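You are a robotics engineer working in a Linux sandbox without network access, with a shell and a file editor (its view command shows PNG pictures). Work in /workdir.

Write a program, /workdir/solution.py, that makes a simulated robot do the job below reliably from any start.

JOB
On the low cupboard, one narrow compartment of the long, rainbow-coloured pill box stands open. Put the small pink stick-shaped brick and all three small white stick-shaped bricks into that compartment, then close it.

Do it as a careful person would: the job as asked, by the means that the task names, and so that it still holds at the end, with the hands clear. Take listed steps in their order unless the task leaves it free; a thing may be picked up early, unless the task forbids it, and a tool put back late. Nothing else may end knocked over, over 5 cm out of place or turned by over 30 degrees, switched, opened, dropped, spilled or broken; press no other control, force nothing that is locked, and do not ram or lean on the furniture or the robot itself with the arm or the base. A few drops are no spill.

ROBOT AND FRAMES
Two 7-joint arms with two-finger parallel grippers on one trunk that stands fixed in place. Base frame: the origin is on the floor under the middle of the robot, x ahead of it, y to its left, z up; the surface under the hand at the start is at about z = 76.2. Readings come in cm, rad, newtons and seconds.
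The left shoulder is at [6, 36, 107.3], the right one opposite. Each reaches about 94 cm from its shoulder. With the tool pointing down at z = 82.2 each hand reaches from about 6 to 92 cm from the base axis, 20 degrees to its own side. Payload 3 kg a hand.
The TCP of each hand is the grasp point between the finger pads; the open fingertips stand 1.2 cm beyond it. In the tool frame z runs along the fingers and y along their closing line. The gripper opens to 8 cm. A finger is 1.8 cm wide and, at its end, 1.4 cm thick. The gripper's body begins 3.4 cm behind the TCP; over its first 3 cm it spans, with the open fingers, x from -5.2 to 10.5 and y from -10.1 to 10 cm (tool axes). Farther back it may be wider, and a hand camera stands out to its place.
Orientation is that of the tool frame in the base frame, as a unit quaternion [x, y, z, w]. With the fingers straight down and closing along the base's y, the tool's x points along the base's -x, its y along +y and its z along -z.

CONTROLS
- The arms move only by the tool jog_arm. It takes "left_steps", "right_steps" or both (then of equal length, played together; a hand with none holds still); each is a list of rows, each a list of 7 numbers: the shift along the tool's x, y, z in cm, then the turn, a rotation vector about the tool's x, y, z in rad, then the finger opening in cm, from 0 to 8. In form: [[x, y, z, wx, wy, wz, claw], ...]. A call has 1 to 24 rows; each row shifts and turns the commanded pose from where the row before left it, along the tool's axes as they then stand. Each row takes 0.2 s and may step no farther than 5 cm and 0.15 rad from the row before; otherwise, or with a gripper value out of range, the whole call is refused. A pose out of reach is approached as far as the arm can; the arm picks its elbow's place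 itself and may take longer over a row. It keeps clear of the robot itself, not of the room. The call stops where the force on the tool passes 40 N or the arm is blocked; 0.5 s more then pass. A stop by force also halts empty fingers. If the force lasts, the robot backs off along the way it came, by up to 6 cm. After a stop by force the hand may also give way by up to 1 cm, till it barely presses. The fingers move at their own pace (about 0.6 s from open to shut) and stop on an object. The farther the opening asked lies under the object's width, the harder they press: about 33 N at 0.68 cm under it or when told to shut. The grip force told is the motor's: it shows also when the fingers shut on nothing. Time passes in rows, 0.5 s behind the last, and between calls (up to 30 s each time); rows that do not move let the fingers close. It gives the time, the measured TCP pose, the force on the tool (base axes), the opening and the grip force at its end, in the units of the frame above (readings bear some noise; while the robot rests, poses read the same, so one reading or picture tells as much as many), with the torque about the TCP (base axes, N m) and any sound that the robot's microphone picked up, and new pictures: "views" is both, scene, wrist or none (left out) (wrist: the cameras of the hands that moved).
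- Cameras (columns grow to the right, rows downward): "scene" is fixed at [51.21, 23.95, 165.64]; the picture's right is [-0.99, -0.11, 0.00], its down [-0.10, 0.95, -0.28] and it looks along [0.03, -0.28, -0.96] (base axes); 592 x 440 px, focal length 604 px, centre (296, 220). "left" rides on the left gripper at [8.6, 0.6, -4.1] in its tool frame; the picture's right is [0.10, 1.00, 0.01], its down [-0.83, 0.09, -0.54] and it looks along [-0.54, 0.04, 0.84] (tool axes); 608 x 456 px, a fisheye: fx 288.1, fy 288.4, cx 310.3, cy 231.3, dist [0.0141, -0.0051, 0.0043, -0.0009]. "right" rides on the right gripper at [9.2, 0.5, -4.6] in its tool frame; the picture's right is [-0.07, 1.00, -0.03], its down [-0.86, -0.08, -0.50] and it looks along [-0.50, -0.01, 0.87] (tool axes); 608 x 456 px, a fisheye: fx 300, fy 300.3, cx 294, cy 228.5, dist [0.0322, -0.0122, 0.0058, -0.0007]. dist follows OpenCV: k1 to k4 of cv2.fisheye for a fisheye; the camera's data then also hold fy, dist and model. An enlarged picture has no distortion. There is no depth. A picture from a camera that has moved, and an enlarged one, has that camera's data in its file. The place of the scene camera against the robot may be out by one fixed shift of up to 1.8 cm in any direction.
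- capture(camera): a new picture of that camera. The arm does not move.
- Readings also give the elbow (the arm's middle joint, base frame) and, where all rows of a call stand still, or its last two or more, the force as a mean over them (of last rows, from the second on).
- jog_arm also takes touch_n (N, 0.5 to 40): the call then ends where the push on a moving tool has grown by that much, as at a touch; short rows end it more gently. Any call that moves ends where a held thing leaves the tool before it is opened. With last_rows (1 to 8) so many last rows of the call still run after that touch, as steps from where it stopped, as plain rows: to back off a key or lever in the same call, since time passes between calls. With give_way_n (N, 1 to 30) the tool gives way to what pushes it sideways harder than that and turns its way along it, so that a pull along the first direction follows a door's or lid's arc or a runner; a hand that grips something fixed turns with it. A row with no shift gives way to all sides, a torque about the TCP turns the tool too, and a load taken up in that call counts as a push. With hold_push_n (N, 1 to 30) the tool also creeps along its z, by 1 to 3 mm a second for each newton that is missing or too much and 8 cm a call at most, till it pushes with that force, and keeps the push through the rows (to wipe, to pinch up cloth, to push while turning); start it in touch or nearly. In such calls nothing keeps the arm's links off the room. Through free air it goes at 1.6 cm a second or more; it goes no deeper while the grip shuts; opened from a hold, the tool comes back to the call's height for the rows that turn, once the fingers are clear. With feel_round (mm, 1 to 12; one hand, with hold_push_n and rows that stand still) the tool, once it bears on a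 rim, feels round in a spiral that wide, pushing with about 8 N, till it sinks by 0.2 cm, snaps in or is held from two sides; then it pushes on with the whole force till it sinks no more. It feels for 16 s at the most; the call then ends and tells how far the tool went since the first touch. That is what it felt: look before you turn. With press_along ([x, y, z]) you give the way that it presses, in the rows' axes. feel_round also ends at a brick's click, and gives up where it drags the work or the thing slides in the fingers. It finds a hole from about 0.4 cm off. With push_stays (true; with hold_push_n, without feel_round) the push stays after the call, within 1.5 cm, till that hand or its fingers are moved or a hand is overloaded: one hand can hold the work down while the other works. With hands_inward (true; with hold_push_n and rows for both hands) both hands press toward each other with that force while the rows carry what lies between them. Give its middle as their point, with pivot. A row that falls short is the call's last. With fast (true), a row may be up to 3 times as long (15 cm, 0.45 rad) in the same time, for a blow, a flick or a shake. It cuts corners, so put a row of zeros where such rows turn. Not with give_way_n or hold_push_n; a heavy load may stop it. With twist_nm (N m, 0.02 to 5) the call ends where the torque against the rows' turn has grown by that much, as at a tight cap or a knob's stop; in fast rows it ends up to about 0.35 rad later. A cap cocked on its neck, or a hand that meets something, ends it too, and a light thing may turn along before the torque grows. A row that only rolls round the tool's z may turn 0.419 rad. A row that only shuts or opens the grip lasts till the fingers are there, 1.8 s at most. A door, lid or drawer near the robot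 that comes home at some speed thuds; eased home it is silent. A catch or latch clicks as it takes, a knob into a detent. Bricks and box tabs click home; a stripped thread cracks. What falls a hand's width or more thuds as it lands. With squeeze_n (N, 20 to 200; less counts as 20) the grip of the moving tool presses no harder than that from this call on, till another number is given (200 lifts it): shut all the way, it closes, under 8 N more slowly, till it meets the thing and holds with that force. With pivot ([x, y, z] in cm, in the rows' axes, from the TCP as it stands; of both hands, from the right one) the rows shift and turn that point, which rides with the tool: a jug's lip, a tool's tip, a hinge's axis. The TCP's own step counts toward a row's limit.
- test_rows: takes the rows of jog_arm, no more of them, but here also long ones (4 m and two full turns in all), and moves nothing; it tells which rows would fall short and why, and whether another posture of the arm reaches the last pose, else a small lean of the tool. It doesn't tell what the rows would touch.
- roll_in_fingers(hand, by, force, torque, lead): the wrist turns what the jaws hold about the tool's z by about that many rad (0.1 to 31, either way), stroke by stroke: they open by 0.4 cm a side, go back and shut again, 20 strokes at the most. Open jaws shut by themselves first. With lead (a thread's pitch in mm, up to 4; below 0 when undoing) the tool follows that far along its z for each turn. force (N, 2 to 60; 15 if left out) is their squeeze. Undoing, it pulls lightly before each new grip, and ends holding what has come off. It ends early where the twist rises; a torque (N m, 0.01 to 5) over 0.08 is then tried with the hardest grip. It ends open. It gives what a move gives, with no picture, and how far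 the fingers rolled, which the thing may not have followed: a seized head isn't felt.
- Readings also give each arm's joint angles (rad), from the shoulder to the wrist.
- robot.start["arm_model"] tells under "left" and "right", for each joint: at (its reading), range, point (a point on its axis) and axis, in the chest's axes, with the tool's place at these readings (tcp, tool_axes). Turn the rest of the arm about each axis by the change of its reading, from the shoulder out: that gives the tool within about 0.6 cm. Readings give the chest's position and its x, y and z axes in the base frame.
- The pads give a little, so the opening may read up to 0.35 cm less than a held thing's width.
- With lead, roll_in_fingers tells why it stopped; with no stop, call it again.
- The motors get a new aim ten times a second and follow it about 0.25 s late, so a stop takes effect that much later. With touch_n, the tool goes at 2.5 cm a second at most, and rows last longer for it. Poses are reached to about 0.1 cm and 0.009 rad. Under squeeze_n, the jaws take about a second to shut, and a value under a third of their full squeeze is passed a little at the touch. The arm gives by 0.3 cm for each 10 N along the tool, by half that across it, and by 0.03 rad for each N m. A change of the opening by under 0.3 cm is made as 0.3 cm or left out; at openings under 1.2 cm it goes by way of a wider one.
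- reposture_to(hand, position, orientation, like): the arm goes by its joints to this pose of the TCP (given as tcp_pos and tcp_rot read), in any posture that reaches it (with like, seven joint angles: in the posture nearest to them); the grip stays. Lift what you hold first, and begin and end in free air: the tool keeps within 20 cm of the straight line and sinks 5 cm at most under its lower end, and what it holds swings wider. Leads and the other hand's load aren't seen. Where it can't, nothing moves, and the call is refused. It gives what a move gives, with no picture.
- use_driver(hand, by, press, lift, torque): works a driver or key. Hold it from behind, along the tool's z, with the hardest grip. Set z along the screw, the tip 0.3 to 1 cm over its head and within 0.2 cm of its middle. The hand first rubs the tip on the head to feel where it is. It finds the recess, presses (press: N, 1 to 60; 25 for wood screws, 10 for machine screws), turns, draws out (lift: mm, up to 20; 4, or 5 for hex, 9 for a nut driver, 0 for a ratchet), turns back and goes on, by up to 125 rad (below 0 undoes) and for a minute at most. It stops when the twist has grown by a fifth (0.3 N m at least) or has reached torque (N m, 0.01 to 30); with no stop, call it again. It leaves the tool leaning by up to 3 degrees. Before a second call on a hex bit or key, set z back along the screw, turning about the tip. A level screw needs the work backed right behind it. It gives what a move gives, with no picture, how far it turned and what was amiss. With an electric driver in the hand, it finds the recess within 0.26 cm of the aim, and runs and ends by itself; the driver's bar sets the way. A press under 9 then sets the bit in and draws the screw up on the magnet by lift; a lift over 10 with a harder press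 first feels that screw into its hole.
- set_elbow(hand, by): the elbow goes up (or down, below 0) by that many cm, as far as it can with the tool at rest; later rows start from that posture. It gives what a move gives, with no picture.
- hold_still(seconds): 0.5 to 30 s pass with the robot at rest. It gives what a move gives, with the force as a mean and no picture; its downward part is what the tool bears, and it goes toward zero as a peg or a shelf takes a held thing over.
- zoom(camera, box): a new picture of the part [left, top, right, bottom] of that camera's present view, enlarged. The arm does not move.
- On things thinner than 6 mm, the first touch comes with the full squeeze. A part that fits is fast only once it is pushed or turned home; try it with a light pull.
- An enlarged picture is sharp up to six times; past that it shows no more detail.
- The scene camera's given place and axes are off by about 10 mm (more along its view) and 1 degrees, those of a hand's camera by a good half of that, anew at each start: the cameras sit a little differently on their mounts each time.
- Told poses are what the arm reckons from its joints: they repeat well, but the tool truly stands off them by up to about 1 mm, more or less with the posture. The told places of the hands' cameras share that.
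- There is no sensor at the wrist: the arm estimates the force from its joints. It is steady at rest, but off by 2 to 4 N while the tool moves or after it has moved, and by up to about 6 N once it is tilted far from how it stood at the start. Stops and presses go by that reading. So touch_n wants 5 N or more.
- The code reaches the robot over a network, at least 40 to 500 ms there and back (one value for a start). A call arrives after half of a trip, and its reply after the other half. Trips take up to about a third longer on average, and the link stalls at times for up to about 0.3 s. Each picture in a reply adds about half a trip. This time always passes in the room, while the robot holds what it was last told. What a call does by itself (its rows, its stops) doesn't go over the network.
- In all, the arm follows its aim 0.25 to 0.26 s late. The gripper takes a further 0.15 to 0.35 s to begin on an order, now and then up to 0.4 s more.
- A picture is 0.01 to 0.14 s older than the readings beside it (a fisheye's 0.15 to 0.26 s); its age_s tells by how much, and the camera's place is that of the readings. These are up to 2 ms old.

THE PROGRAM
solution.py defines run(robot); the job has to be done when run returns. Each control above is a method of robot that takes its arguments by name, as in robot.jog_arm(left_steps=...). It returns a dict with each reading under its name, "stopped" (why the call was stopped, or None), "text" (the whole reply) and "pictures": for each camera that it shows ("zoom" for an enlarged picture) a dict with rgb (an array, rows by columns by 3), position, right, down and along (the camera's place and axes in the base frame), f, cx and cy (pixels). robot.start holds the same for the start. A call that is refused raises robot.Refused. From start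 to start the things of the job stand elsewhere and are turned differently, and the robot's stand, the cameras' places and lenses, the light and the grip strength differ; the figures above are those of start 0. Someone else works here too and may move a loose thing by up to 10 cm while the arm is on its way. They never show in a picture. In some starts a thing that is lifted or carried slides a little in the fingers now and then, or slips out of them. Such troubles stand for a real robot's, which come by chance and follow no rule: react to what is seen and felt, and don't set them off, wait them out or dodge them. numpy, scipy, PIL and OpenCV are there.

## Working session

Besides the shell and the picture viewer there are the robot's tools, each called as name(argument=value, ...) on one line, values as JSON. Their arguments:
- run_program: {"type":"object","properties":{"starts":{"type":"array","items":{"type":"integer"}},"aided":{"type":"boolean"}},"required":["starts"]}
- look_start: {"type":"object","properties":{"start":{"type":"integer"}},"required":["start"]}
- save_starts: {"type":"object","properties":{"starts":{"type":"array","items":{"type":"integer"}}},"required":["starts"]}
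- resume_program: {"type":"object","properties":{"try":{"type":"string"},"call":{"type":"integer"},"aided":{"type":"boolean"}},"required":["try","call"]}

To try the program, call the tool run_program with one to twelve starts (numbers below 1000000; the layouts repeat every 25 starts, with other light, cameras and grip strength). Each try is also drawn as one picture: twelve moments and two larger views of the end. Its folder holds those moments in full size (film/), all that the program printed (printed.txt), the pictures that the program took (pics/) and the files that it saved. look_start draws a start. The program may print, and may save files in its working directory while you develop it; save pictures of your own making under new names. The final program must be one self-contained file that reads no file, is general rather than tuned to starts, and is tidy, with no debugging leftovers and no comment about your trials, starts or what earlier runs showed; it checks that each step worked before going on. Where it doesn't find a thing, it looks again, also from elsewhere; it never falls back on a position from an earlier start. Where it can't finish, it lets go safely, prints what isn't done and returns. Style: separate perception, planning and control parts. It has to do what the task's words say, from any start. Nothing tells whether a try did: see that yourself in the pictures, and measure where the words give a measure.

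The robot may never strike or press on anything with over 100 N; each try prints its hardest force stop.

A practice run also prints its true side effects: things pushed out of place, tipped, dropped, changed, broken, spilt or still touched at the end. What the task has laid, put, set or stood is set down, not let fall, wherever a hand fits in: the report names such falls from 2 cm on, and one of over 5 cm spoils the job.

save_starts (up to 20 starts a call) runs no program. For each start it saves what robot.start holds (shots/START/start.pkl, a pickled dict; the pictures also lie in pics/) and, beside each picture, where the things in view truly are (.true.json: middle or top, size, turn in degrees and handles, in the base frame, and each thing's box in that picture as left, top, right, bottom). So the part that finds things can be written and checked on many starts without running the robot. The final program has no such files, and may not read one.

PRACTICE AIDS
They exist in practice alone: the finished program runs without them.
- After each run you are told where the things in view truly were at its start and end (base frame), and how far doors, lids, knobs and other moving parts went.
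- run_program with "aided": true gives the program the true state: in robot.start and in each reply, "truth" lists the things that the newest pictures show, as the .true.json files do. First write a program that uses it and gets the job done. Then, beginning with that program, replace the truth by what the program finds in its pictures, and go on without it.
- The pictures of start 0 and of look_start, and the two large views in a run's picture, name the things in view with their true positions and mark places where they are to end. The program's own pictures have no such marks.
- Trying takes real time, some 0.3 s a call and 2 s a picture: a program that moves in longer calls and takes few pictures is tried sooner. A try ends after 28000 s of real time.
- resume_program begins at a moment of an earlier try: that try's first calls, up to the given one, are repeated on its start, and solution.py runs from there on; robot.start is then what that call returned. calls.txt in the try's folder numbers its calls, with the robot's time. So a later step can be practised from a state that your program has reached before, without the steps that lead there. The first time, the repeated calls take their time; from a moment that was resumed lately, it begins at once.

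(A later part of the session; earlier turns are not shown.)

```bash
cd /workdir && cat src/20_arm.py src/21_scene.py
```

```text
# ======================================================================================
# Planning: the arm's shape and motion
# ======================================================================================

def balls(xs, ys, zs, radius):
    return lattice(xs, ys, zs, [radius])


HAND_BALLS = np.concatenate([
    balls([-0.6, 0.6], np.linspace(-9.0, 9.0, 13), [-4.6], 1.3),     # gripper body, lower edge
    balls([0], np.linspace(-7.6, 7.6, 7), [-7.8], 3.0),              # gripper body
    balls([-3.7], [-0.9, 0.9], [-5.3, -8.0], 1.9),                   # housing on its back
    balls([9.1], [-0.7, 0.7], [-6.2], 2.1),                          # camera
    balls([6.0], [0], [-8.0], 1.6),                                  # camera bracket
    balls([0], [-6.5, 6.5], [-12.0], 3.2),                           # handle and cable
    balls([0], [0], [-12.5, -16.0, -20.0, -24.5], 4.9)])             # last two links


def finger_balls(gap):
    half = gap / 2
    return np.concatenate([balls([-0.25, 0.25], [-half - 0.72, half + 0.72], [0.5], 0.78),
                           balls([0], [-half - 1.2, half + 1.2], [-0.9], 1.0),
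                           balls([0], [-half - 1.8, half + 1.8], [-2.4], 1.1)])


def turns_about(axis, angles):
    skew = np.cross(np.eye(3), axis)
    angles = angles[:, None, None]
    return np.eye(3) + np.sin(angles) * skew + (1 - np.cos(angles)) * skew @ skew


class ArmModel:
    """Kinematics of one arm, for many postures at once."""

    LIMIT_MARGIN, LEAST_BEND = 0.14, 0.57

    def __init__(self, model, chest, chest_axes):
        chest_axes = np.array(chest_axes)
        self.rest, self.limits = np.array(model["at"]), np.array(model["range"])
        self.points = chest + np.array(model["point"]) @ chest_axes
        self.axes = np.array(model["axis"]) @ chest_axes
        self.axes /= np.linalg.norm(self.axes, axis=1, keepdims=True)
        self.tcp = chest + np.array(model["tcp"]) @ chest_axes
        self.tool_axes = (np.array(model["tool_axes"]) @ chest_axes).T

    def forward(self, joints):
        """The TCP, the tool's axes, and a point on and the direction of each joint's axis."""
        turn, shift = np.tile(np.eye(3), (len(joints), 1, 1)), np.zeros((len(joints), 3))
        points, axes = [], []
        for point, axis, angles in zip(self.points, self.axes, (joints - self.rest).T):
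            points.append(turn @ point + shift)
            axes.append(turn @ axis)
            turn = turn @ turns_about(axis, angles)
            shift = points[-1] - turn @ point
        return turn @ self.tcp + shift, turn @ self.tool_axes, np.stack(points, 1), np.stack(axes, 1)

    def follow(self, joints, paths):
        """The postures that the least joint motion gives along paths of (x, y, z, yaw, lean).

        Also gives the joint angle to spare at each pose; it is negative where the pose is out of reach.
        """
        joints = np.tile(joints, (len(paths), 1))
        postures, spares = [], []
        for poses in np.moveaxis(paths, 1, 0):
            wanted = tool_axes(poses[:, 3], poses[:, 4])
            for _ in range(3):
                tcp, tool, points, axes = self.forward(joints)
                twist = np.cross(tool, wanted, axis=1).sum(axis=2) / 2
                error = np.concatenate([(poses[:, :3] - tcp) / 100, twist], axis=1)
                jacobian = np.concatenate([np.cross(axes, tcp[:, None] - points) / 100, axes], axis=2)
                damped = jacobian.transpose(0, 2, 1) @ jacobian + 1e-4 * np.eye(6)
                step = (jacobian @ np.linalg.solve(damped, error[..., None]))[..., 0]
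                joints = joints + step / np.maximum(np.abs(step).max(axis=1, keepdims=True) / 0.5, 1)
            spare = np.minimum(joints - self.limits[:, 0], self.limits[:, 1] - joints) - self.LIMIT_MARGIN
            from_singular = 6 * np.sqrt(np.linalg.eigvalsh(damped)[:, 0]) - 0.12
            spare = np.min([spare.min(axis=1), joints[:, 3] - self.LEAST_BEND, from_singular], axis=0)
            postures.append(joints)
            spares.append(np.where(np.abs(error).max(axis=1) < 0.003, spare, -9.0))
        return np.stack(postures, 1), np.stack(spares, 1)

    def shape(self, joints, gap):
        """Centres and radii of balls that cover the fingers, the hand, the wrist and the forearm."""
        tcp, tool, points, axes = self.forward(joints)
        on_tool = np.concatenate([finger_balls(gap), HAND_BALLS])
        elbow, wrist, flange = points[:, 3], points[:, 4], points[:, 6]
        back = axes[:, 4] * np.sign(np.sum(axes[:, 4] * (elbow - wrist), axis=1, keepdims=True))
        aside = -axes[:, 5] * np.sign(self.axes[5, 1] * self.points[0, 1])    # the forearm bulges inward
        on_arm = [((wrist + flange) / 2, 5.0), (wrist, 5.3), (wrist + 4 * aside, 5.3),
                  (wrist + 8.3 * aside, 5.3), (wrist + 8 * aside + 6 * back, 4.5),
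                  (wrist + 6 * aside + 12 * back, 4.5), (wrist + 3 * aside + 18 * back, 5.5),
                  (wrist + 24 * back, 6.2), (wrist + 31 * back, 6.2), (elbow, 9.0)]
        centres = np.concatenate([tcp[:, None] + on_tool[:, :3] @ tool.transpose(0, 2, 1),
                                  np.stack([centre for centre, _ in on_arm], 1)], axis=1)
        return centres, np.concatenate([on_tool[:, 3], [radius for _, radius in on_arm]])


# ======================================================================================
# Planning: the room for the arm
# ======================================================================================

def block_distance(local, low, high):
    """Signed distance of points from an axis-parallel block."""
    beyond = np.maximum(low - local, local - high)
    return np.linalg.norm(np.maximum(beyond, 0), axis=-1) + np.minimum(beyond.max(axis=-1), 0)


def lid_axes(angle):
    """Across the lid, from its hinge to its tab, and out of its upper face; in the box's frame."""
    cos, sin = np.cos(angle), np.sin(angle)
    return np.array([[1.0, 0.0, 0.0], [0.0, -cos, sin], [0.0, sin, cos]])


@dataclass
class Scene:
    """What is known of the things on the cupboard."""
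    top: Frame
    box: Frame
    compartment: int
    jar: np.ndarray = None
    lid_angle: float = LID_WIDE_OPEN
    bricks: list = field(default_factory=list)
    grid: Grid = None
    room: np.ndarray = None     # on the grid: distance to the nearest thing that is not bare wood

    @property
    def height(self):
        return self.top.origin[2]

    @property
    def opening(self):
        """The box's frame, moved to the middle of the open compartment."""
        return replace(self.box, origin=self.box.to_base([lid_x(self.compartment), 0, 0]))

    def lies_on_top(self, frame):
        """Whether something lies on the cupboard top itself, not on another thing."""
        return frame.origin[2] < self.height + 1.0

    def box_corners(self):
        return self.box.to_base(lattice([-9.3, 9.3], [-2.2, 2.2], [0, RIM_HEIGHT]))

    def edge_distance(self, points):
        return (np.array(TOP_SIZE) / 2 - np.abs(self.top.to_local(points)[..., :2])).min(axis=-1)

    def box_distance(self, points):
        return block_distance(self.box.to_local(points), [-9.25, -2.4, -9], [9.25, 2.15, LID_TOP])

    def lid_distance(self, points):
        local = (self.opening.to_local(points) - HINGE) @ lid_axes(self.lid_angle).T
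        return block_distance(local, [-1.25, 0, -0.15], [1.25, LID_LENGTH, 0.15])

    def tall_distance(self, points):
        """Distance from the jar and the wall, with room for switches and door handles on the wall."""
        x, y, z = np.moveaxis(self.top.to_local(points), -1, 0)
        fittings = np.maximum(2 * ramp(z, 32, 42), 9 * ramp(np.abs(y) - TOP_SIZE[1] / 2, -5, 20))
        distance = TOP_SIZE[0] / 2 + WALL_GAP - fittings - x
        if self.jar is not None:
            local = np.stack([np.linalg.norm((points - self.jar)[..., :2], axis=-1), z], axis=-1)
            distance = np.minimum(distance, block_distance(local, -99, [JAR_RADIUS + 0.4, JAR_HEIGHT]))
        return distance

    def low_distance(self, points, but=None):
        """Distance from the things that lie on the cupboard, but for one brick."""
        above = points[..., 2] - self.height - CLUTTER_HEIGHT
        room = read(self.room, self.grid.cells(points))
        distance = np.minimum(block_distance(np.stack([room, above], axis=-1), -99, 0), self.box_distance(points))
        for brick in self.bricks:
            if brick is not but:
                size = np.array([BRICK_LENGTH / 2, BRICK_WIDTH / 2, BRICK_HEIGHT])
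                distance = np.minimum(distance, block_distance(brick.frame.to_local(points), -size, size))
        return distance

    def clearance(self, centres, radii, at_work):
        """The least gap between an arm's balls and the things, for each posture.

        A hand at work may go down among the low things; on its way it has to stay above them all.
        """
        fingers = np.arange(len(radii)) < len(finger_balls(0))
        height = centres[..., 2] - self.height
        if at_work:
            distance = np.where(fingers, np.inf, np.minimum(self.low_distance(centres), height) + 0.4)
        else:
            distance = height - np.where(fingers, LID_TOP - 1, LID_TOP)
        distance = np.minimum(distance, self.lid_distance(centres) + 0.4)
        return (np.minimum(distance, self.tall_distance(centres)) - radii).min(axis=-1)
```

```bash
cd /workdir && cat src/22_plan.py
```

```text
# ======================================================================================
# Planning: paths, grips, and where to let go
# ======================================================================================

def path_length(steps):
    """How far the outer parts of the hand travel in steps of (x, y, z, yaw, lean)."""
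    return np.linalg.norm(steps * [1, 1, 1, 12, 16], axis=-1)


def route_length(waypoints):
    return path_length(np.diff(waypoints, axis=0)).sum()


def spaced(waypoints, count):
    """Evenly spaced poses along waypoints, the first one left out."""
    along = np.concatenate([[0], np.cumsum(path_length(np.diff(waypoints, axis=0)) + 1e-9)])
    wanted = np.linspace(0, along[-1], count + 1)[1:]
    return np.stack([np.interp(wanted, along, column) for column in np.transpose(waypoints)], axis=1)


def tip_depth(lean):
    """How far the lowest edge of the fingertips lies under the TCP."""
    return FINGERTIP * np.cos(lean) + FINGER_HALF_WIDTH * abs(np.sin(lean))


def pinch_pose(point, yaw, lean):
    """The pose whose fingertips reach down to a point with the lowest part of their pads."""
    pad = tool_axes(yaw, lean) @ [-0.55 * np.clip(lean / 0.4, -1, 1), 0, FINGERTIP - 0.2]
    return Pose(at_height(point - pad, point[2] + tip_depth(lean)), yaw, lean)


def carried(pose, old, new):
    """A pose that was planned for a thing's old frame, shifted and turned along to its new one."""
    turn = wrap(new.yaw - old.yaw, np.pi)
    position = new.origin + turned(turn) @ (pose.position - old.origin)
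    return Pose(at_height(position, pose.position[2]), pose.yaw + turn, pose.lean)


def windings(yaw, period=np.pi):
    """The equivalents of a heading that a wrist may be able to turn to."""
    return np.arange(wrap(yaw - period / 2 + 1.6, period) + period / 2 - 1.6, 2 * np.pi + 1.6, period)


@dataclass(frozen=True)
class Grip:
    hand: str
    pose: Pose              # with the fingertips down on what the brick lies on
    gap: float
    skew: float             # of the brick against the pads; a small one is pressed straight
    direct: bool            # whether the brick can go into the box without another grip
    brick: Brick


class Planner:
    """Chooses poses and paths; it reads the scene and the arms' state and moves nothing."""

    LEANS = np.radians([0, 7, -7, 14, -14, 21, -21, 28, -28, 35, 42, 49])
    SKEWS = np.radians([0, 10, -10, 20, -20, 30, -30, 50, -50, 60, -60, 70, -70, 80, -80, 90])
    SELF_RIGHTING = np.radians(35)
    HOVER = 3.7             # height of the fingertips while they look at a brick or carry it
    OVER_LID, OVER_JAR = 10.0, JAR_HEIGHT + 4.5
    LEAST_CLEARANCE, GOOD_CLEARANCE = 0.3, 2.0

    def __init__(self, arms, scene):
        self.arms, self.scene = arms, scene

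    def clearance(self, hand, joints, gap, at_work=False, with_other=False):
        centres, radii = self.arms.models[hand].shape(joints, gap)
        lifts = np.linspace(0, self.HOVER, 3) if at_work else [0]
        least = np.min([self.scene.clearance(centres + lift * UP, radii, at_work) for lift in lifts], axis=0)
        if with_other:
            other = other_hand(hand)
            others, sizes = self.arms.models[other].shape(self.arms.joints(other)[None], FULL_GAP)
            mine, theirs = radii > 2, sizes > 2
            for centre, size in zip(others[0, theirs], sizes[theirs]):
                gaps = np.linalg.norm(centres[:, mine] - centre, axis=2) - radii[mine] - size - 4
                least = np.minimum(least, gaps.min(axis=1))
        return least

    def _ahead(self, hand):
        """A pose in the middle of a hand's range, from which the wrist winds either way."""
        return np.array([48, 20 if hand == "left" else -20, self.scene.height + self.OVER_JAR, np.pi, 0])

    def effort(self, hand, poses, gap, at_work=True):
        """What it costs a hand to take up each of some poses; infinite where it cannot."""
        goals = np.array([pose.values for pose in poses])
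        start = self.arms.aim[hand].values
        ahead = np.tile(self._ahead(hand), (len(goals), 1))
        shares = np.linspace(0, 1, 7)[1:, None]
        paths = np.concatenate([start + (ahead - start)[:, None] * shares,
                                ahead[:, None] + (goals - ahead)[:, None] * shares,
                                goals[:, None], goals[:, None]], axis=1)
        postures, spare = self.arms.models[hand].follow(self.arms.joints(hand), paths)
        clearance, spare = np.zeros(len(goals)), spare[:, -1]
        if (spare > 0).any():
            clearance[spare > 0] = self.clearance(hand, postures[spare > 0, -1], gap, at_work)
        cost = (2.0 * np.maximum(self.GOOD_CLEARANCE - clearance, 0) ** 2 + 20.0 * np.maximum(0.8 - clearance, 0)
                + 25.0 * np.maximum(0.45 - spare, 0) ** 2 + 0.01 * path_length(goals - start))
        return np.where(clearance > self.LEAST_CLEARANCE, cost, np.inf)

    def route(self, hand, goal, gap, carrying=False):
        """Waypoints from the hand's pose to the goal that keep the arm clear, or None."""
        start, end = self.arms.aim[hand].values, goal.values
        margin, best = self.LEAST_CLEARANCE - 0.2, None
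        for routes in self._routes(hand, start, end, carrying):
            if carrying:
                routes.sort(key=self._carrying_cost)
            for batch in filter(None, (routes[:1], routes[1:40], routes[40:])):
                count = int(max(route_length(way) for way in batch) / 1.3) + 3
                paths = np.array([[start, *spaced(way, count)] for way in batch])
                postures, spare = self.arms.models[hand].follow(self.arms.joints(hand), paths)
                for index in np.flatnonzero(spare.min(axis=1) > min(spare[0, 0], 0) - 0.03):
                    left = self._margin(hand, paths[index], postures[index], spare[index], gap)
                    if left > margin:
                        margin, best = left, [Pose.of(values) for values in batch[index][1:]]
                    if margin == np.inf:
                        return best
            if carrying and margin > 1.0:
                break
        return best

    def _margin(self, hand, path, postures, spare, gap):
        """The room that is left where a path is tighter than its ends need; infinite if it is nowhere."""
        clearance = self.clearance(hand, postures, gap, with_other=True)
        from_ends = np.minimum(path_length(path - path[0]) / 8 + clearance[0],
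                               path_length(path - path[-1]) / 8 + clearance[-1])
        cramped = spare.min() < min(spare[0], spare[-1], 0.2) - 0.03
        return clearance[clearance < np.minimum(from_ends - 0.15, 1.6)].min(
            initial=0.6 + 6 * max(spare.min(), 0) if cramped else np.inf)

    def _carrying_cost(self, way):
        """Over bare wood is the best way, since a brick that slips there can be picked up again."""
        points = at_height(spaced(way, 50), self.scene.height)
        room = np.minimum(self.scene.low_distance(points), self.scene.edge_distance(points) - 2)
        return route_length(way) * (1 + 6 * np.mean(room < 1.0))

    def _routes(self, hand, start, end, carrying):
        """Groups of waypoint lists to try, the lowest group and its shortest list first."""
        def over(height, vias):
            return [np.array([start, *([*via[:2], height, *via[3:]] for via in (start, *stops, end)), end])
                    for stops in vias]

        span, vias = np.arange(-18, 19, 4.5), [()]
        for middle in (start + end) / 2 + lattice(span, span, [0], [0], [0]):
            if not carrying or self.scene.edge_distance(middle[:3]) > 2:
                vias += [(middle,), ([*middle[:3], *start[3:]], [*middle[:3], *end[3:]])]
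        low = max(start[2], end[2])
        heights = sorted({max(low, self.scene.height + rise) for rise in (self.OVER_LID, self.OVER_JAR)})
        if carrying:
            heights.insert(0, low)
        elif path_length(end - start) < 8:
            yield [np.array([start, end])]
        for height in heights:
            yield sorted(over(height, vias), key=route_length)
        yield [np.array([start, end]), *over(heights[-1], [(self._ahead(hand),)])]

    def wandering(self, hand):
        """How far an arm's joints have wandered from the posture that it would take up directly."""
        model = self.arms.models[hand]
        path = spaced([self.arms.first_aim[hand].values, self.arms.aim[hand].values], 20)
        postures, spare = model.follow(model.rest, path[None])
        return (self.arms.joints(hand) - postures[0, -1]) * (spare[0, -1] > 0)

    def easier_posture(self, hand):
        """A step back from a posture that has wandered, with the tool in place; None if there is none."""
        joints, wandering = self.arms.joints(hand), self.wandering(hand)
        guess = joints - wandering / max(np.abs(wandering).max() / 0.5, 1)
        postures, spare = self.arms.models[hand].follow(guess, np.tile(self.arms.aim[hand].values, (1, 2, 1)))
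        sweep = np.linspace(joints, postures[0, -1], 7)
        clear = self.clearance(hand, sweep, self.arms.gap(hand), with_other=True).min() > self.GOOD_CLEARANCE
        return sweep[-1] if clear and spare[0, -1] > 0 and np.abs(sweep[-1] - joints).max() > 0.2 else None

    def _drop_poses(self, lean, across=0.0):
        point = self.scene.opening.to_base([across, 0, LID_TOP])
        return [pinch_pose(point, yaw, lean) for yaw in windings(self.scene.box.yaw + np.pi / 2)]

    def _drop_effort(self, hand, poses):
        behind_lid = [np.sin(pose.yaw - self.scene.box.yaw) > 0 for pose in poses]
        both = self.effort(hand, poses + [self.before_box(pose) for pose in poses], RELEASE_GAP)
        return both.reshape(2, -1).max(axis=0) + 1.5 * np.array(behind_lid)

    def before_box(self, drop):
        """Where the hand stops to look, over the front of the compartment."""
        return drop.moved(turned(self.scene.box.yaw) @ [0, -2.0, self.HOVER - LID_TOP])

    def drops(self, hand, lean, across):
        """Poses that hold a brick over the compartment, the best first."""
        poses = self._drop_poses(lean, across)
        return ranked(poses, self._drop_effort(hand, poses))

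    def _drop_costs(self, hand):
        """For each lean, the least cost of bringing a brick that is held so over the compartment."""
        poses = [pose for lean in self.LEANS for pose in self._drop_poses(lean)]
        return self._drop_effort(hand, poses).reshape(len(self.LEANS), -1).min(axis=1)

    def _finger_room(self, poses, gap, brick):
        """How close open fingers come to the things that lie beside a brick."""
        finger = np.concatenate([lattice([-0.88, 0, 0.88], [0, 0.7, 1.45], [FINGERTIP, 0.3, -0.6]),
                                 lattice([-1, 1], [0.6, 2.1], [-1.5]), lattice([-1.1, 1.1], [0.6, 2.7], [-2.5])])
        fingers = np.concatenate([(finger + [0, gap / 2, 0]) * [1, side, 1] for side in (-1, 1)])
        return self.scene.low_distance(np.array([pose.to_base(fingers) for pose in poses]), brick).min(axis=1)

    def _pinches(self, brick, skew):
        """Poses for taking a brick at a skew, each with the opening and the cost that its room gives."""
        cos, sin = np.cos(skew), abs(np.sin(skew))
        width = min((BRICK_WIDTH + 2.0 * sin) / max(cos, 0.1), BRICK_LENGTH * sin + BRICK_WIDTH * cos)
        centred = [pinch_pose(brick.frame.origin, yaw, lean)
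                   for lean in self.LEANS for yaw in windings(brick.frame.yaw - skew)]
        offsets = (0.0,) if abs(skew) < self.SELF_RIGHTING else (0.0, -0.5 * sin ** 4, 0.5 * sin ** 4)
        choices = []
        for offset, play in itertools.product(offsets, (0.9, 0.6)):
            poses = [pose.moved(offset * heading(pose.yaw)) for pose in centred]
            room = self._finger_room(poses, width + play, brick)
            costs = 7.0 * np.maximum(0.8 - room, 0) ** 2 + 20 * (room < 0.1) + 2 * abs(offset) + 2 * (0.9 - play)
            choices.append([(pose, width + play, cost) for pose, cost in zip(poses, costs)])
        return [min(choice, key=lambda option: option[2]) for choice in zip(*choices)]

    def grips(self, bricks, failed):
        """Ways to take one of some bricks, the best first; those like a failed one come late."""
        drop_costs = {hand: dict(zip(self.LEANS, self._drop_costs(hand))) for hand in HANDS}
        grips, costs = [], []
        for skew, brick in itertools.product(self.SKEWS, bricks):
            straightens = abs(skew) < self.SELF_RIGHTING
            skew_cost = 4 * abs(skew) if straightens else 2 + 6 * (np.pi / 2 - abs(skew))
            if min(costs, default=np.inf) < skew_cost + 5.0 * (not straightens):
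                continue
            poses, gaps, room_costs = zip(*self._pinches(brick, skew))
            for hand in HANDS:
                relayed = 5.0 + min(*drop_costs[hand].values(), 4.0)
                for pose, gap, cost in zip(poses, gaps, self.effort(hand, poses, max(gaps)) + room_costs):
                    onward = drop_costs[hand][pose.lean] + 3 * abs(pose.lean) if straightens else np.inf
                    failures = sum(np.linalg.norm(pose.position - old.position) < 1.5
                                   and abs(wrap(pose.yaw - old.yaw, np.pi)) < 0.3 for old in failed)
                    grips.append(Grip(hand, pose, gap, skew, onward < relayed, brick))
                    costs.append(cost + skew_cost + min(onward, relayed) + 3 * abs(pose.lean)
                                 + 1.0 * (hand != self.arms.busy) + 8.0 * failures)
        return ranked(grips, costs)

    def relays(self, grip):
        """Poses to set a held brick down at so that it can be taken afresh, the best first."""
        scene = self.scene
        spots = scene.top.to_base(lattice(np.arange(-16, 17, 2.5), np.arange(-40, 41, 2.5), [0]))
        room = np.minimum(scene.low_distance(spots), scene.edge_distance(spots))
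        awkward = (0.03 * np.linalg.norm(spots - grip.pose.position, axis=1)
                   + 0.02 * np.linalg.norm(spots - scene.box.origin, axis=1) + np.maximum(5.5 - room, 0)
                   + 0.3 * np.maximum(14 - scene.tall_distance(spots), 0))
        chosen = [index for index in np.argsort(awkward) if room[index] > 3.5][:100]
        layings = [(index, yaw) for index in chosen for yaw in windings(0.0, np.pi / 6)]
        retake = np.full(len(layings), np.inf)
        for hand in HANDS:
            drop_costs = self._drop_costs(hand) + 6 * np.abs(self.LEANS)
            lean = self.LEANS[drop_costs.argmin()]
            for turn in {grip.skew, grip.skew - np.pi * np.sign(grip.skew)}:
                poses = [pinch_pose(spots[index], yaw + turn, lean) for index, yaw in layings]
                cost = self.effort(hand, poses, 2.0) + drop_costs.min() + 1.0 * (hand != grip.hand)
                retake = np.minimum(retake, cost)
        poses = [pinch_pose(spots[index], yaw, grip.pose.lean) for index, yaw in layings]
        return ranked(poses, self.effort(grip.hand, poses, grip.gap) + retake + awkward[[i for i, _ in layings]])

    def lid_strokes(self, hand):
        """Lists of poses that swing the lid down with shut fingers, the best first."""
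        strokes = [self.lid_stroke(yaw, lean) for lean in self.LEANS[:-2]
                   for yaw in windings(self.scene.box.yaw + np.pi / 2)]
        without_lid = Planner(self.arms, replace(self.scene, lid_angle=0.0))
        efforts = without_lid.effort(hand, [pose for stroke in strokes for pose in stroke], 0.0)
        costs = efforts.reshape(len(strokes), -1).max(axis=1) + [4 * abs(s[0].lean) for s in strokes]
        return list(zip(ranked(strokes, costs), np.sort(costs)))

    def lid_stroke(self, yaw, lean):
        """The fingers' front edge follows the lid round its hinge, so that it hardly rubs on it."""
        opening, axes = self.scene.opening, tool_axes(yaw, lean)
        facing = -np.sign(np.sin(yaw - opening.yaw))
        edge = axes @ [facing * FINGER_HALF_WIDTH, 0, FINGERTIP]
        upright = np.pi / 2 + facing * lean
        overlap = 1.1
        stroke = []
        for angle in np.linspace(self.scene.lid_angle, np.radians(14), 14):
            along = lid_axes(angle)
            point = HINGE + LID_LENGTH * along[1] + 0.17 * along[2] - overlap * lid_axes(min(angle, upright))[1]
            stroke.append(Pose(opening.to_base(point) - edge, yaw, lean))
        lowest = opening.to_base([0, 0, LID_TOP])[2] + tip_depth(lean) + 0.6
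        stroke = [pose.moved(UP * max(lowest - pose.position[2], 0)) for pose in stroke]
        behind = stroke[0].moved(turned(opening.yaw) @ [0, 1.0, 0])
        return [behind.moved(-3.5 * axes[:, 2]), behind, *stroke]

    def over_lid(self, pose):
        """The pose moved to where its camera has the box in view from above the open lid."""
        return pinch_pose(self.scene.opening.to_base([0, 1, 8.0]), pose.yaw, pose.lean)

    def viewpoints(self, target):
        """The hand that can best look down on a place from nearby, and its poses for that."""
        poses = [Pose(target + 24 * (np.sin(slant) * heading(yaw) + np.cos(slant) * UP)
                      - tool_axes(yaw, lean) @ HAND_CAMERA, yaw, lean)
                 for slant, lean in ((0.15, 0.0), (0.45, 0.0), (0.7, -0.25)) for yaw in windings(0.0, np.pi / 6)]
        oblique = 0.5 * (target[2] + 24 - np.array([pose.position[2] for pose in poses]))
        costs = {hand: self.effort(hand, poses, FULL_GAP, at_work=False) + oblique for hand in HANDS}
        hand = min(HANDS, key=lambda name: costs[name].min())
        return hand, ranked(poses, costs[hand])

    def lookouts(self, hand):
        """Poses from which a hand's camera overlooks its half of the top, the best first."""
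        top, side = self.scene.top, 1 if hand == "left" else -1
        options = lattice([-2, -8, -14, -20], [22, 28, 34, 16], [36, 30], [0, 0.5, 1])
        poses = [Pose(top.to_base([x, side * y, z]), np.pi + top.yaw * (1 - square)) for x, y, z, square in options]
        costs = self.effort(hand, poses, FULL_GAP, at_work=False) + np.abs(options - options[0]) @ [0.05, 0.1, 0.1, 1]
        return ranked(poses, costs)

    def parking(self, hand):
        """Poses near the hand's own shoulder where it is out of the other's way, the best first."""
        shoulder, side = self.arms.models[hand].points[0], 1 if hand == "left" else -1
        poses = [Pose(at_height(shoulder, self.scene.height + rise) + reach * heading(turn), np.pi + turn)
                 for reach, rise in ((39, 33), (28, 45)) for turn in side * np.radians([50, 30, 10])]
        distances = np.array([np.linalg.norm((pose.position - self.scene.box.origin)[:2]) for pose in poses])
        return ranked(poses, self.effort(hand, poses, FULL_GAP, at_work=False) - 0.1 * np.minimum(distances, 55))


def ranked(options, costs):
    return [options[index] for index in np.argsort(costs) if np.isfinite(costs[index])]


def other_hand(hand):
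    return HANDS[1 - HANDS.index(hand)]
```

```bash
cd /workdir && cat src/30_arms.py src/31_survey.py
```

```text
# ======================================================================================
# Control: arms and cameras
# ======================================================================================

class Setback(Exception):
    """A step did not work; the job looks again and goes on from what it then sees."""


class Arms:
    """Moves the hands through poses and keeps their latest readings."""

    ROW_SHIFT, ROW_TURN, MOST_ROWS = 4.0, 0.14, 24

    def __init__(self, robot):
        self.robot = robot
        self.readings = start = robot.start
        self.models = {hand: ArmModel(start["arm_model"][hand], np.array(start["chest position"]),
                                      start["chest axes"]) for hand in HANDS}
        self.aim = {hand: Pose(np.zeros(3), np.pi) for hand in HANDS}
        self.aim_axes, self.claw, self.busy = {}, {}, None
        for hand in HANDS:
            self._aim_at_reading(hand)
            self.claw[hand] = float(np.clip(self.gap(hand), 0, FULL_GAP))
        self.first_aim = dict(self.aim)

    def joints(self, hand):
        return np.array(self.readings[f"{hand}_joint angles"])

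    def gap(self, hand):
        return self.readings[f"{hand}_finger_gap"]

    def position(self, hand):
        return np.array(self.readings[f"{hand}_tcp_pos"], float)

    def axes(self, hand):
        return Rotation.from_quat(self.readings[f"{hand}_tcp_rot"]).as_matrix()

    def to_base(self, hand, points):
        return self.position(hand) + np.asarray(points, float) @ self.axes(hand).T

    def _aim_at_reading(self, hand):
        axes, yaw = self.axes(hand), self.aim[hand].yaw
        yaw += wrap(np.arctan2(axes[0, 1], -axes[1, 1]) - yaw)
        self.aim[hand], self.aim_axes[hand] = Pose(self.position(hand), yaw, np.arcsin(axes[2, 0])), axes

    def _play(self, hand, poses, **options):
        """Runs a row for each pose, in as many calls as that takes. Tells whether none was stopped."""
        for first in range(0, len(poses), self.MOST_ROWS):
            rows, position, axes = [], self.aim[hand].position, self.aim_axes[hand]
            for pose in poses[first:first + self.MOST_ROWS]:
                rows.append([*((pose.position - position) @ axes).tolist(),
                             *rotation_vector(axes.T @ pose.axes).tolist(), self.claw[hand]])
                position, axes = pose.position, pose.axes
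            self.readings = self.robot.jog_arm(**{f"{hand}_steps": rows}, **options)
            self.aim[hand], self.aim_axes[hand] = pose, axes
            stopped, (shift, turn) = self.readings["stopped"] or "", self._off(hand, pose)
            if turn > 0.02 or "measured" in stopped:
                self._aim_at_reading(hand)
            elif stopped or shift > 0.2:
                self.aim[hand] = replace(pose, position=self.position(hand))
            if stopped or shift > 1.5 or turn > 0.04:
                return False
        return True

    def _off(self, hand, pose):
        """How far a hand is shifted and turned from a pose."""
        return (np.linalg.norm(self.position(hand) - pose.position),
                np.linalg.norm(rotation_vector(pose.axes.T @ self.axes(hand))))

    def move(self, hand, waypoints, pace=0.5, **options):
        """Goes through the waypoints in straight lines; pace is the share of full speed."""
        poses, last = [], self.aim[hand].values
        for waypoint in waypoints:
            step = waypoint.values - last
            rows = max(np.linalg.norm(step[:3]) / self.ROW_SHIFT, np.linalg.norm(step[3:]) / self.ROW_TURN)
            rows = int(np.ceil(rows / pace - 1e-6))
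            poses += [Pose.of(last + step * (row + 1) / rows) for row in range(rows)]
            last = waypoint.values
        if not self._play(hand, poses or waypoints[-1:], **options):
            raise Setback(f"the {hand} hand stopped short: {self.readings['stopped'] or 'out of reach'}")
        if self._off(hand, waypoints[-1])[0] > 0.3:
            self._play(hand, waypoints[-1:], **options)

    def touch_down(self, hand, depth, force=6.0):
        """Sinks slowly till the fingers touch. Gives the height of their tips there, or None."""
        start = self.aim[hand]
        if self._play(hand, [start.moved(-UP * sunk) for sunk in np.arange(0.06, depth, 0.06)], touch_n=force):
            return None
        return self.position(hand)[2] - tip_depth(start.lean)

    def shift(self, hand, by, pace=0.3):
        self.move(hand, [self.aim[hand].moved(by)], pace)

    def set_claw(self, hand, opening):
        if opening != self.claw[hand]:
            self.claw[hand] = float(opening)
            self._play(hand, [self.aim[hand]], squeeze_n=SQUEEZE)
        return self.gap(hand)

    def reposture(self, hand, joints):
        """Takes up another posture with the tool where it is."""
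        aim = self.aim[hand]
        with contextlib.suppress(self.robot.Refused):
            self.readings = self.robot.reposture_to(hand=hand, position=aim.position.tolist(), like=joints.tolist(),
                                                    orientation=Rotation.from_matrix(aim.axes).as_quat().tolist())
            self._aim_at_reading(hand)


class Cameras:
    """Takes pictures and gives them as views, with the hand cameras' true mounting."""

    def __init__(self, robot, arms):
        self.robot, self.arms = robot, arms
        self.first = {name: View(picture) for name, picture in robot.start["pictures"].items()}
        self.corrections = {hand: np.zeros(6) for hand in HANDS}
        self.mounts = {hand: ((self.first[hand].position - arms.position(hand)) @ arms.axes(hand),
                              self.first[hand].axes @ arms.axes(hand)) for hand in HANDS}

    def _mounted(self, name, view):
        """Corrects a hand camera's view and masks the fingers in it."""
        if name in HANDS:
            view, half = remounted(view, self.corrections[name]), self.arms.gap(name) / 2
            view.usable = np.ones_like(view.usable)
            pad = lattice([-1, 1], [half - 0.1, half + 1.6], [-0.7, 1.3])
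            link = [*lattice([-1.1, 1.1], [half + 0.6, half + 1.7], [-0.5]),
                    *lattice([-1.2, 1.2], [half, half + 3], [-3.4])]
            for part, side in itertools.product((pad, link), (-1, 1)):
                view.hide(self.arms.to_base(name, np.multiply(part, [1, side, 1])))
        return view

    def outlook(self, name):
        """The camera as it stands now, to tell what a picture would cover; its pixels are stale."""
        view = copy.copy(self.first[name])
        if name in HANDS:
            position, axes = self.mounts[name]
            view.position, view.axes = self.arms.to_base(name, position), axes @ self.arms.axes(name).T
        return self._mounted(name, view)

    def wide(self, name):
        return self._mounted(name, View(self.robot.capture(camera=name)["pictures"][name]))

    def close_up(self, name, points):
        """An enlarged picture that takes in the points as far as the camera sees them."""
        outlook = self.outlook(name)
        pixels = outlook.project(points)
        pixels = pixels[np.abs(pixels).max(axis=1) < 2000]
        if not len(pixels):
            raise Setback(f"the {name} camera faces away from what it should look at")
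        pixels = np.clip(pixels, 0, outlook.size)
        low, high = pixels.min(axis=0), pixels.max(axis=0)
        size = np.maximum(high - low, 70)
        low = np.clip((low + high - size) / 2, 0, outlook.size - size)
        reply = self.robot.zoom(camera=name, box=[int(value) for value in (*low, *(low + size))])
        return self._mounted(name, View(reply["pictures"]["zoom"]))

    def calibrate(self, hand):
        """Measures a hand camera's mounting on the wide open fingers. Tells how well they fit."""
        self.corrections[hand] = np.zeros(6)
        views = [self.close_up(hand, self.arms.to_base(hand, lattice([0], [2.6 * side, 6.4 * side], [-2.0, 2.8])))
                 for side in (-1, 1)]
        edges = [self.arms.to_base(hand, pad_edges(side, FULL_GAP)) for side in (-1, 1)]
        self.corrections[hand], quality = fit_mounting(views, edges)
        return quality


# ======================================================================================
# Control: keeping the scene up to date
# ======================================================================================

class Surveyor:
    """Aims the cameras from where they stand and enters what perception finds into the scene."""

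    TILE = 11.5             # half the side of the patch of the top that one close-up covers

    def __init__(self, cameras):
        self.cameras = cameras
        self.scene = None
        self.first_views = []
        self.height_felt = False
        self.mirages = []   # frames at which a closer look has found no brick

    def tiles(self):
        return self.scene.top.to_base(lattice([-10.5, 10.5], [-33.75, -11.25, 11.25, 33.75], [0]))

    def close_box(self, name, guess, margin):
        corners = lattice([-9.3 - margin, 9.3 + margin], [-2.5 - margin, 2.2 + margin], [LID_TOP])
        return self.cameras.close_up(name, guess.to_base(corners))

    def find_box(self, views, height):
        """The box and a close-up of it, from the camera that shows it best."""
        spotted = [(*spot_box(view, height), name) for name, view in views.items()]
        for guess, score, name in sorted(spotted, key=lambda found: 0.25 * (found[2] == "scene") - found[1]):
            if score > 0.3:
                view = self.close_box(name, guess, 2.5)
                box, quality = fit_box(view, spot_box(view, height)[0], self.height_felt)
                if quality > 0.35:
                    return box, view
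        raise Setback("the pill box is not in sight")

    def overview(self, views):
        """Finds the box, its open compartment, the cupboard top and the jar from wide views."""
        box, view = self.find_box(views, self.scene.height if self.scene else NOMINAL_TOP)
        covers = [lid_cover(view, box, index) for index in range(len(LID_HUES))]
        covers = [1.0 if cover is None else cover for cover in covers]
        compartment = self.scene.compartment if self.scene and min(covers) > 0.3 else int(np.argmin(covers))
        all_views = [*views.values(), *self.first_views]
        self.first_views = self.first_views or all_views
        top = find_top(all_views, box)
        jar, clearness = find_jar(views.values(), top)
        if clearness < 0.5:
            jar, clearness = find_jar(all_views, top)
        self.scene = Scene(top, box, compartment, jar if clearness > 0.3 else None)

    def scan(self, names, every_camera):
        """Finds the loose bricks and the clutter, tile by tile, with the camera nearest overhead."""
        scene = self.scene
        grid = Grid(scene.top.origin - 52, scene.top.origin + 52, 0.2)
        bare, found = np.zeros(grid.xy.shape[:2], np.uint8), []
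        outlooks = {name: self.cameras.outlook(name) for name in names}
        for centre in self.tiles():
            tile = Frame(centre, scene.top.yaw)
            corners = tile.to_base(lattice([-1, 1], [-1, 1], [0]) * (self.TILE + 2.5))
            able = [name for name in names if outlooks[name].sees(np.array([centre, *corners])).sum() > 1]
            able.sort(key=lambda name: np.linalg.norm(outlooks[name].position - centre))
            for name in able if every_camera else able[:1]:
                view = self.cameras.close_up(name, corners)
                wood = wood_around(view, centre, self.TILE, scene.edge_distance)
                bare |= bare_wood(view, grid, centre, wood)
                view.hide(scene.box_corners())
                found += self._bricks(view, tile, self.TILE + 1, wood, True)
        scene.bricks = distinct(self._doubted(found))
        scene.grid, scene.room = grid, free_room(bare, grid, scene)

    def _bricks(self, view, tile, radius, wood, on_wood):
        return [fit_brick(view, brick, wood) for brick in spot_bricks(view, tile, radius, wood, on_wood)
                if self.scene.edge_distance(brick.frame.origin) > -1]

    def _doubted(self, bricks):
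        return [replace(brick, score=brick.score - 0.12 * sum(same_place(brick.frame, old) for old in self.mirages))
                for brick in bricks]

    def inspect(self, hand, centre):
        """The bricks that a near look finds around a place, on the wood or on top of other things."""
        scene, tile = self.scene, Frame(centre, self.scene.top.yaw)
        view = self.cameras.close_up(hand, tile.to_base(lattice([-1, 1], [-1, 1], [0]) * self.TILE))
        wood = wood_around(view, centre, self.TILE, scene.edge_distance)
        raised = self.raised_bricks(view, tile, self.TILE)
        view.hide(scene.box_corners())
        return distinct(self._doubted(self._bricks(view, tile, self.TILE, wood, True))) or raised

    def raised_bricks(self, view, tile, radius):
        """The bricks that lie on the box or on the clutter; those in the compartment are left out."""
        scene, found = self.scene, []
        wood = wood_around(view, tile.origin, radius, scene.edge_distance)
        for brick in self._bricks(view, tile.moved(UP * LID_TOP), radius, wood, False):
            beside = (np.abs(scene.box.to_local(brick.frame.origin)[:2]) - [9.2, 2.0]).max()
            if beside < 0:
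                borne = abs(scene.opening.to_local(brick.frame.origin)[0]) > LID_HALF_WIDTH
            else:
                borne = beside > 4 and scene.low_distance(at_height(brick.frame.origin, scene.height)[None])[0] < -1
            if borne:
                found.append(brick)
        return distinct(self._doubted(found))

    def refit_brick(self, view, brick):
        """The brick as a close-up shows it, or None if it is no longer there."""
        wood = wood_around(view, brick.frame.origin, 5, self.scene.edge_distance)
        found = distinct(self._bricks(view, brick.frame, 2.5, wood, self.scene.lies_on_top(brick.frame)))
        return min((other for other in found if other.colour == brick.colour), default=None,
                   key=lambda other: np.linalg.norm(other.frame.origin - brick.frame.origin))

    def refit_box(self, hand):
        """Measures the box with a camera near it. Gives that close-up, or None if the box has moved."""
        old, ends = self.scene.box, [[-3, 0, 0], [3, 0, 0]]
        view = self.close_box(hand, old, 0.5)
        self.scene.box, quality = fit_box(view, old, self.height_felt)
        if quality < 0.5:
            self.scene.box = old
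            self.scene.box = self.find_box({name: self.cameras.wide(name) for name in CAMERAS}, self.scene.height)[0]
            return None
        return view if np.linalg.norm(self.scene.box.to_base(ends) - old.to_base(ends), axis=1).max() < 1.0 else None

    def correct_height(self, by):
        """Takes over the height of the cupboard top that the fingers have felt."""
        scene, shift = self.scene, UP * by
        scene.top, scene.box = scene.top.moved(shift), scene.box.moved(shift)
        scene.bricks = [replace(brick, frame=brick.frame.moved(shift)) for brick in scene.bricks]
        self.height_felt = True
```

```bash
cd /workdir && cat src/40_job.py src/90_run.py
```

```text
# ======================================================================================
# Control: getting about
# ======================================================================================

class Pilot:
    """Takes the hands about the scene on planned paths, one at a time."""

    def __init__(self, arms, surveyor):
        self.arms, self.surveyor = arms, surveyor

    @property
    def planner(self):
        return Planner(self.arms, self.surveyor.scene)

    def try_to_go(self, hand, goal, claw, carrying=False):
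        """Takes a hand to a pose with this opening, if a clear path leads there. Tells whether one did."""
        way = self.planner.route(hand, goal, self.arms.gap(hand) if carrying else claw, carrying)
        if way:
            self.arms.set_claw(hand, claw)
            self.arms.move(hand, way, pace=0.5 if carrying else 0.7)
        return bool(way)

    def go(self, hand, goals, carrying=False):
        """Takes a hand to the first of some poses that a clear path leads to. Gives its index."""
        no_path = []
        for index, goal in enumerate(goals):
            if len(no_path) < 12 and all(path_length(goal.values - values) > 5 for values in no_path):
                if self.try_to_go(hand, goal, self.arms.claw[hand], carrying):
                    return index
                no_path.append(goal.values)
        raise Setback(f"there is no clear path for the {hand} hand")

    def make_way(self, hand):
        """Parks every hand but this one."""
        for other in HANDS:
            if other != hand and self.arms.busy in (None, other):
                self.go(other, self.planner.parking(other))
                self.unwind(other)
        self.arms.busy = hand

    def unwind(self, hand):
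        """If an arm's posture has wandered, lifts its hand into free air and brings the posture back."""
        if np.abs(self.planner.wandering(hand)).max() > 0.3:
            aim = self.arms.aim[hand]
            lift = self.surveyor.scene.height + Planner.OVER_LID + 1 - aim.position[2]
            if lift <= 0 or self.try_to_go(hand, aim.moved(UP * lift), self.arms.claw[hand]):
                for _ in range(6):
                    posture = self.planner.easier_posture(hand)
                    if posture is None:
                        break
                    self.arms.reposture(hand, posture)

    def rise(self, hand):
        """Lifts the fingertips straight up to the height at which they travel."""
        aim = self.arms.aim[hand]
        lift = self.surveyor.scene.height + Planner.HOVER + tip_depth(aim.lean) - aim.position[2]
        if lift > 0.2:
            self.arms.shift(hand, UP * lift)

    def settle(self, hand, pose, doubt):
        """Lowers the fingers onto what should be under a pose. Tells how much higher they touch."""
        self.arms.move(hand, [replace(pose, position=at_height(pose.position, self.arms.aim[hand].position[2])),
                              pose.moved(UP * doubt)], pace=0.2, touch_n=12)
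        height = self.arms.touch_down(hand, doubt + max(doubt, 1.0))
        if height is None:
            raise Setback("the fingers found nothing under them")
        return height + tip_depth(pose.lean) - pose.position[2]


# ======================================================================================
# Control: the job
# ======================================================================================

class Job:
    """Carries the job out step by step; after a setback it looks again and goes on."""

    MOST_ROUNDS = 12
    SLOTS = (-0.55, 0.55)   # places across the compartment; the bricks go in two layers

    def __init__(self, robot):
        self.mishaps = (Setback, robot.Refused)
        self.arms = Arms(robot)
        self.cameras = Cameras(robot, self.arms)
        self.surveyor = Surveyor(self.cameras)
        self.pilot = Pilot(self.arms, self.surveyor)
        self.grip = None    # on the brick that is held
        self.stowed = []    # colours of the bricks in the compartment
        self.slipped = []   # bricks, each at the place where it left the fingers
        self.tried = []     # poses of the grips that were begun and have not taken a brick
        self.shut = False

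    @property
    def scene(self):
        return self.surveyor.scene

    @property
    def planner(self):
        return self.pilot.planner

    def wanted(self, beside=()):
        """The colours of the bricks that are neither in the compartment nor among the given ones."""
        known = self.stowed + [brick.colour for brick in beside]
        return [colour for colour, count in WANTED.items() for _ in range(count - known.count(colour))]

    def carry_out(self):
        for _ in range(self.MOST_ROUNDS):
            try:
                if not self.work():
                    break
            except self.mishaps as mishap:
                print(f"Looking again: {mishap}")
        self.withdraw()

    def work(self):
        """Looks at the scene and does what it calls for. Tells whether another look is needed."""
        if not self.scene:
            self.get_bearings()
        self.back_off()
        self.survey()
        if self.scene.bricks or not self.wanted() and not self.shut_lid():
            for _ in range(3 * len(self.scene.bricks)):
                if self.scene.bricks:
                    self.stow()
            return True
        return False

    def back_off(self):
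        """Gets the fingers clear of the things and sets down what they hold."""
        if self.arms.busy:
            self.pilot.rise(self.arms.busy)
        if self.holding():
            self.set_down()

    def withdraw(self):
        """Leaves both hands empty and away from the things."""
        with contextlib.suppress(*self.mishaps):
            self.back_off()
        with contextlib.suppress(*self.mishaps):
            if self.holding():
                self.let_go(self.grip.gap)
            if self.scene:
                self.pilot.make_way(None)

    def report(self):
        if self.shut:
            return "The four bricks are in the compartment and its lid is shut."
        left = [f"a {colour} brick is not in the compartment" for colour in self.wanted()]
        return "Not done: " + "; ".join([*left, "the lid is not shut."])

    # ---- Looking

    def get_bearings(self):
        """Calibrates the hand cameras and finds the cupboard, from farther back if need be."""
        poor = HANDS
        for look, step in ((self.cameras.outlook, 1), (self.cameras.wide, 1), (self.cameras.wide, -2)):
            poor = [hand for hand in poor if self.cameras.calibrate(hand) < 0.7]
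            with contextlib.suppress(Setback):
                self.surveyor.overview({name: look(name) for name in CAMERAS})
            for hand in HANDS:
                self.arms.shift(hand, step * np.array([-4, 0, 7]), pace=0.7)
            if self.scene and not poor:
                return
        if not self.scene:
            raise Setback("the pill box is not in sight")

    def survey(self):
        """Looks over the whole top, and more closely if a brick is wanted and none is in sight."""
        first = self.arms.busy or HANDS[int(self.scene.top.origin[1] < 0)]
        self.arms.busy = None
        for hand in (first, other_hand(first)):
            self.pilot.go(hand, self.planner.lookouts(hand))
            self.arms.set_claw(hand, FULL_GAP)
            self.pilot.unwind(hand)
        self.surveyor.overview({hand: self.cameras.wide(hand) for hand in HANDS})
        self.surveyor.scan(HANDS, every_camera=False)
        self.scene.bricks = self.credible(self.scene.bricks)
        if self.wanted() and not self.scene.bricks:
            self.search()

    def credible(self, bricks):
        """As many of the clearest bricks as are wanted, and any other that is beyond doubt."""
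        kept = []
        for brick in bricks:
            if brick.colour in self.wanted(kept) or brick.score > 0.8:
                kept.append(brick)
        return kept

    def search(self):
        """Looks down on one place after another till a wanted brick shows."""
        scene = self.scene
        likely = [*(brick.frame.origin for brick in self.slipped), scene.box.origin]
        for place in [*likely, *self.surveyor.tiles()]:
            hand, poses = self.planner.viewpoints(place)
            if poses:
                self.pilot.make_way(hand)
                self.pilot.go(hand, poses)
                scene.bricks = self.credible(self.surveyor.inspect(hand, place))
                if scene.bricks:
                    return
        for brick in self.slipped:
            over_compartment = (np.abs(scene.opening.to_local(brick.frame.origin)[:2]) < [2.5, 3.5]).all()
            if over_compartment and brick.colour in self.wanted():
                print(f"A {brick.colour} brick that slipped over the compartment is nowhere outside it.")
                self.stowed.append(brick.colour)

    # ---- Bricks

    def stow(self):
        """Takes the handiest brick to the compartment, or to a free spot if it needs another grip."""
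        self.take()
        hand, brick = self.grip.hand, self.grip.brick
        if self.grip.direct:
            self.put_in()
            self.stowed.append(brick.colour)
        else:
            self.scene.bricks.append(replace(brick, frame=self.set_down()))
        self.pilot.unwind(hand)

    def hover(self, bricks):
        """Brings a hand over one of some bricks, in the best grip that it can get to."""
        no_path = []
        for grip in self.planner.grips(bricks, self.tried):
            if len(no_path) < 16 and all(other.hand != grip.hand or path_length(other.pose.values - grip.pose.values) > 4
                                         for other in no_path):
                self.pilot.make_way(grip.hand)
                self.tried.append(grip.pose)
                in_the_way = grip.pose.lean > 0.55      # the camera then looks down between the fingers
                if self.pilot.try_to_go(grip.hand, grip.pose.moved(UP * Planner.HOVER), max(grip.gap, 4 * in_the_way)):
                    return grip
                self.tried.pop()
                no_path.append(grip)
        raise Setback("no hand can get at a brick")

    def aim(self):
        """Hovers over a brick till a close-up shows it in place. Gives the grip and that close-up."""
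        bricks = self.scene.bricks
        for _ in range(3):
            grip = self.hover(bricks)
            brick = grip.brick
            view = self.cameras.close_up(grip.hand, brick.frame.origin + lattice([-3.5, 3.5], [-3.5, 3.5], [0]))
            seen = self.surveyor.refit_brick(view, brick)
            if not seen:
                self.surveyor.mirages.append(brick.frame)
                break
            self.scene.bricks.remove(brick)
            pose = carried(grip.pose, brick.frame, seen.frame)
            if path_length(pose.values - grip.pose.values) < 1.2:
                return replace(grip, pose=pose, brick=seen), view
            self.tried.pop()
            bricks = [seen]
            self.scene.bricks.append(seen)
        raise Setback(f"a {brick.colour} brick is not where it was seen")

    def take(self):
        """Feels for the top beside a brick, grips the brick just above it and lifts it."""
        arms, surveyor = self.arms, self.surveyor
        grip, view = self.aim()
        hand, pose, brick = grip.hand, grip.pose, grip.brick
        on_top = self.scene.lies_on_top(brick.frame)
        arms.set_claw(hand, grip.gap)
        higher = self.pilot.settle(hand, pose, 0.9 if surveyor.height_felt else 1.7)
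        if surveyor.height_felt and higher > 0.2:
            raise Setback(f"a finger came down on something beside a {brick.colour} brick")
        if abs(higher) > 0.05:
            level = surveyor.refit_brick(view, replace(brick, frame=brick.frame.moved(UP * higher))) or brick
            pose = carried(pose, brick.frame, level.frame)
        arms.move(hand, [arms.aim[hand].moved(UP * 0.15), pose.moved(UP * (higher + 0.15))], pace=0.1)
        straight = arms.set_claw(hand, 0.0) < BRICK_WIDTH + 0.15
        if arms.gap(hand) < EMPTY_GAP:
            raise Setback(f"the fingers missed a {brick.colour} brick")
        self.grip = replace(grip, skew=0.0 if straight else grip.skew, direct=grip.direct and straight)
        self.tried.pop()
        if on_top:
            surveyor.correct_height(higher)
        self.pilot.rise(hand)

    def holding(self):
        """Whether the fingers are still on the brick; notes the place if it has just left them."""
        if self.grip and self.arms.gap(self.grip.hand) < EMPTY_GAP:
            place = Frame(at_height(self.arms.position(self.grip.hand), self.scene.height), 0.0)
            self.slipped.append(replace(self.grip.brick, frame=place))
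            self.grip = None
        return self.grip is not None

    def check_hold(self):
        if not self.holding():
            raise Setback("a brick has slipped out of the fingers")

    def let_go(self, gap):
        self.check_hold()
        hand, self.grip = self.grip.hand, None
        self.arms.set_claw(hand, gap)
        self.pilot.rise(hand)

    def set_down(self):
        """Sets the held brick down on a free spot. Gives its frame there."""
        grip = self.grip
        poses = self.planner.relays(grip)
        pose = poses[self.pilot.go(grip.hand, [pose.moved(UP * Planner.HOVER) for pose in poses], carrying=True)]
        self.pilot.settle(grip.hand, pose, 0.9)
        self.arms.shift(grip.hand, UP * 0.15)
        self.let_go(grip.gap)
        return Frame(at_height(pose.position, self.scene.height), pose.yaw + grip.skew)

    def put_in(self):
        """Carries the held brick to the compartment, lowers it as far as the fingers fit and lets go."""
        hand, lean, across = self.grip.hand, self.grip.pose.lean, self.SLOTS[len(self.stowed) % 2]
        for _ in range(4):
            box, drops = self.scene.box, self.planner.drops(hand, lean, across)
            drop = drops[self.pilot.go(hand, [self.planner.before_box(pose) for pose in drops], carrying=True)]
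            self.check_hold()
            if self.surveyor.refit_box(hand):
                break
        else:
            raise Setback("the pill box is never seen twice in the same place")
        if abs(self.pilot.settle(hand, carried(drop, box, self.scene.box), 0.6)) > 0.35:
            raise Setback("the brick does not go down into the compartment")
        self.arms.shift(hand, UP * 0.12)
        self.let_go(RELEASE_GAP)
        self.arms.move(hand, [self.planner.before_box(drop)], pace=0.3)

    # ---- The lid

    def shut_lid(self):
        """Swings the lid down with shut fingers, unless a brick lies on the box. Tells whether it did."""
        arms, scene = self.arms, self.scene
        options = [(cost, hand, stroke[0]) for hand in HANDS for stroke, cost in self.planner.lid_strokes(hand)]
        for _, hand, start in sorted(options, key=lambda option: option[0]):
            self.pilot.make_way(hand)
            if self.pilot.try_to_go(hand, self.planner.over_lid(start), 0.0):
                break
        else:
            raise Setback("no hand can get behind the lid")
        view = self.surveyor.refit_box(hand)
        if not view:
            raise Setback("the pill box has moved")
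        scene.bricks = self.credible(self.surveyor.raised_bricks(view, scene.box, 10))
        if not scene.bricks:
            stroke = self.planner.lid_stroke(start.yaw, start.lean)
            arms.move(hand, stroke[:1])
            arms.move(hand, stroke[1:2], pace=0.2, touch_n=8)
            arms.move(hand, stroke[2:], pace=0.2, touch_n=20)
            self.press_lid(hand)
        return self.shut

    def press_lid(self, hand):
        """Presses the lid home, and checks by touch and by sight that it lies flush."""
        arms, scene, aim = self.arms, self.scene, self.arms.aim[hand]
        arms.shift(hand, UP * 1.5)
        pose = pinch_pose(scene.opening.to_base([0, -1.2, LID_TOP]), aim.yaw, aim.lean)
        self.pilot.settle(hand, pose, 0.9)
        for force in (10, 20):
            arms.touch_down(hand, 1.2, force)
            higher = arms.position(hand)[2] - pose.position[2]
            if higher < 0.2:
                break
        arms.shift(hand, UP * 4)
        view = self.surveyor.close_box(hand, scene.box, 0.5)
        if higher > 0.3 or (lid_cover(view, scene.box, scene.compartment) or 0) < 0.5:
            raise Setback("the lid is not shut")
        self.shut = True


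def run(robot):
    job = Job(robot)
    job.carry_out()
    print(job.report())
```

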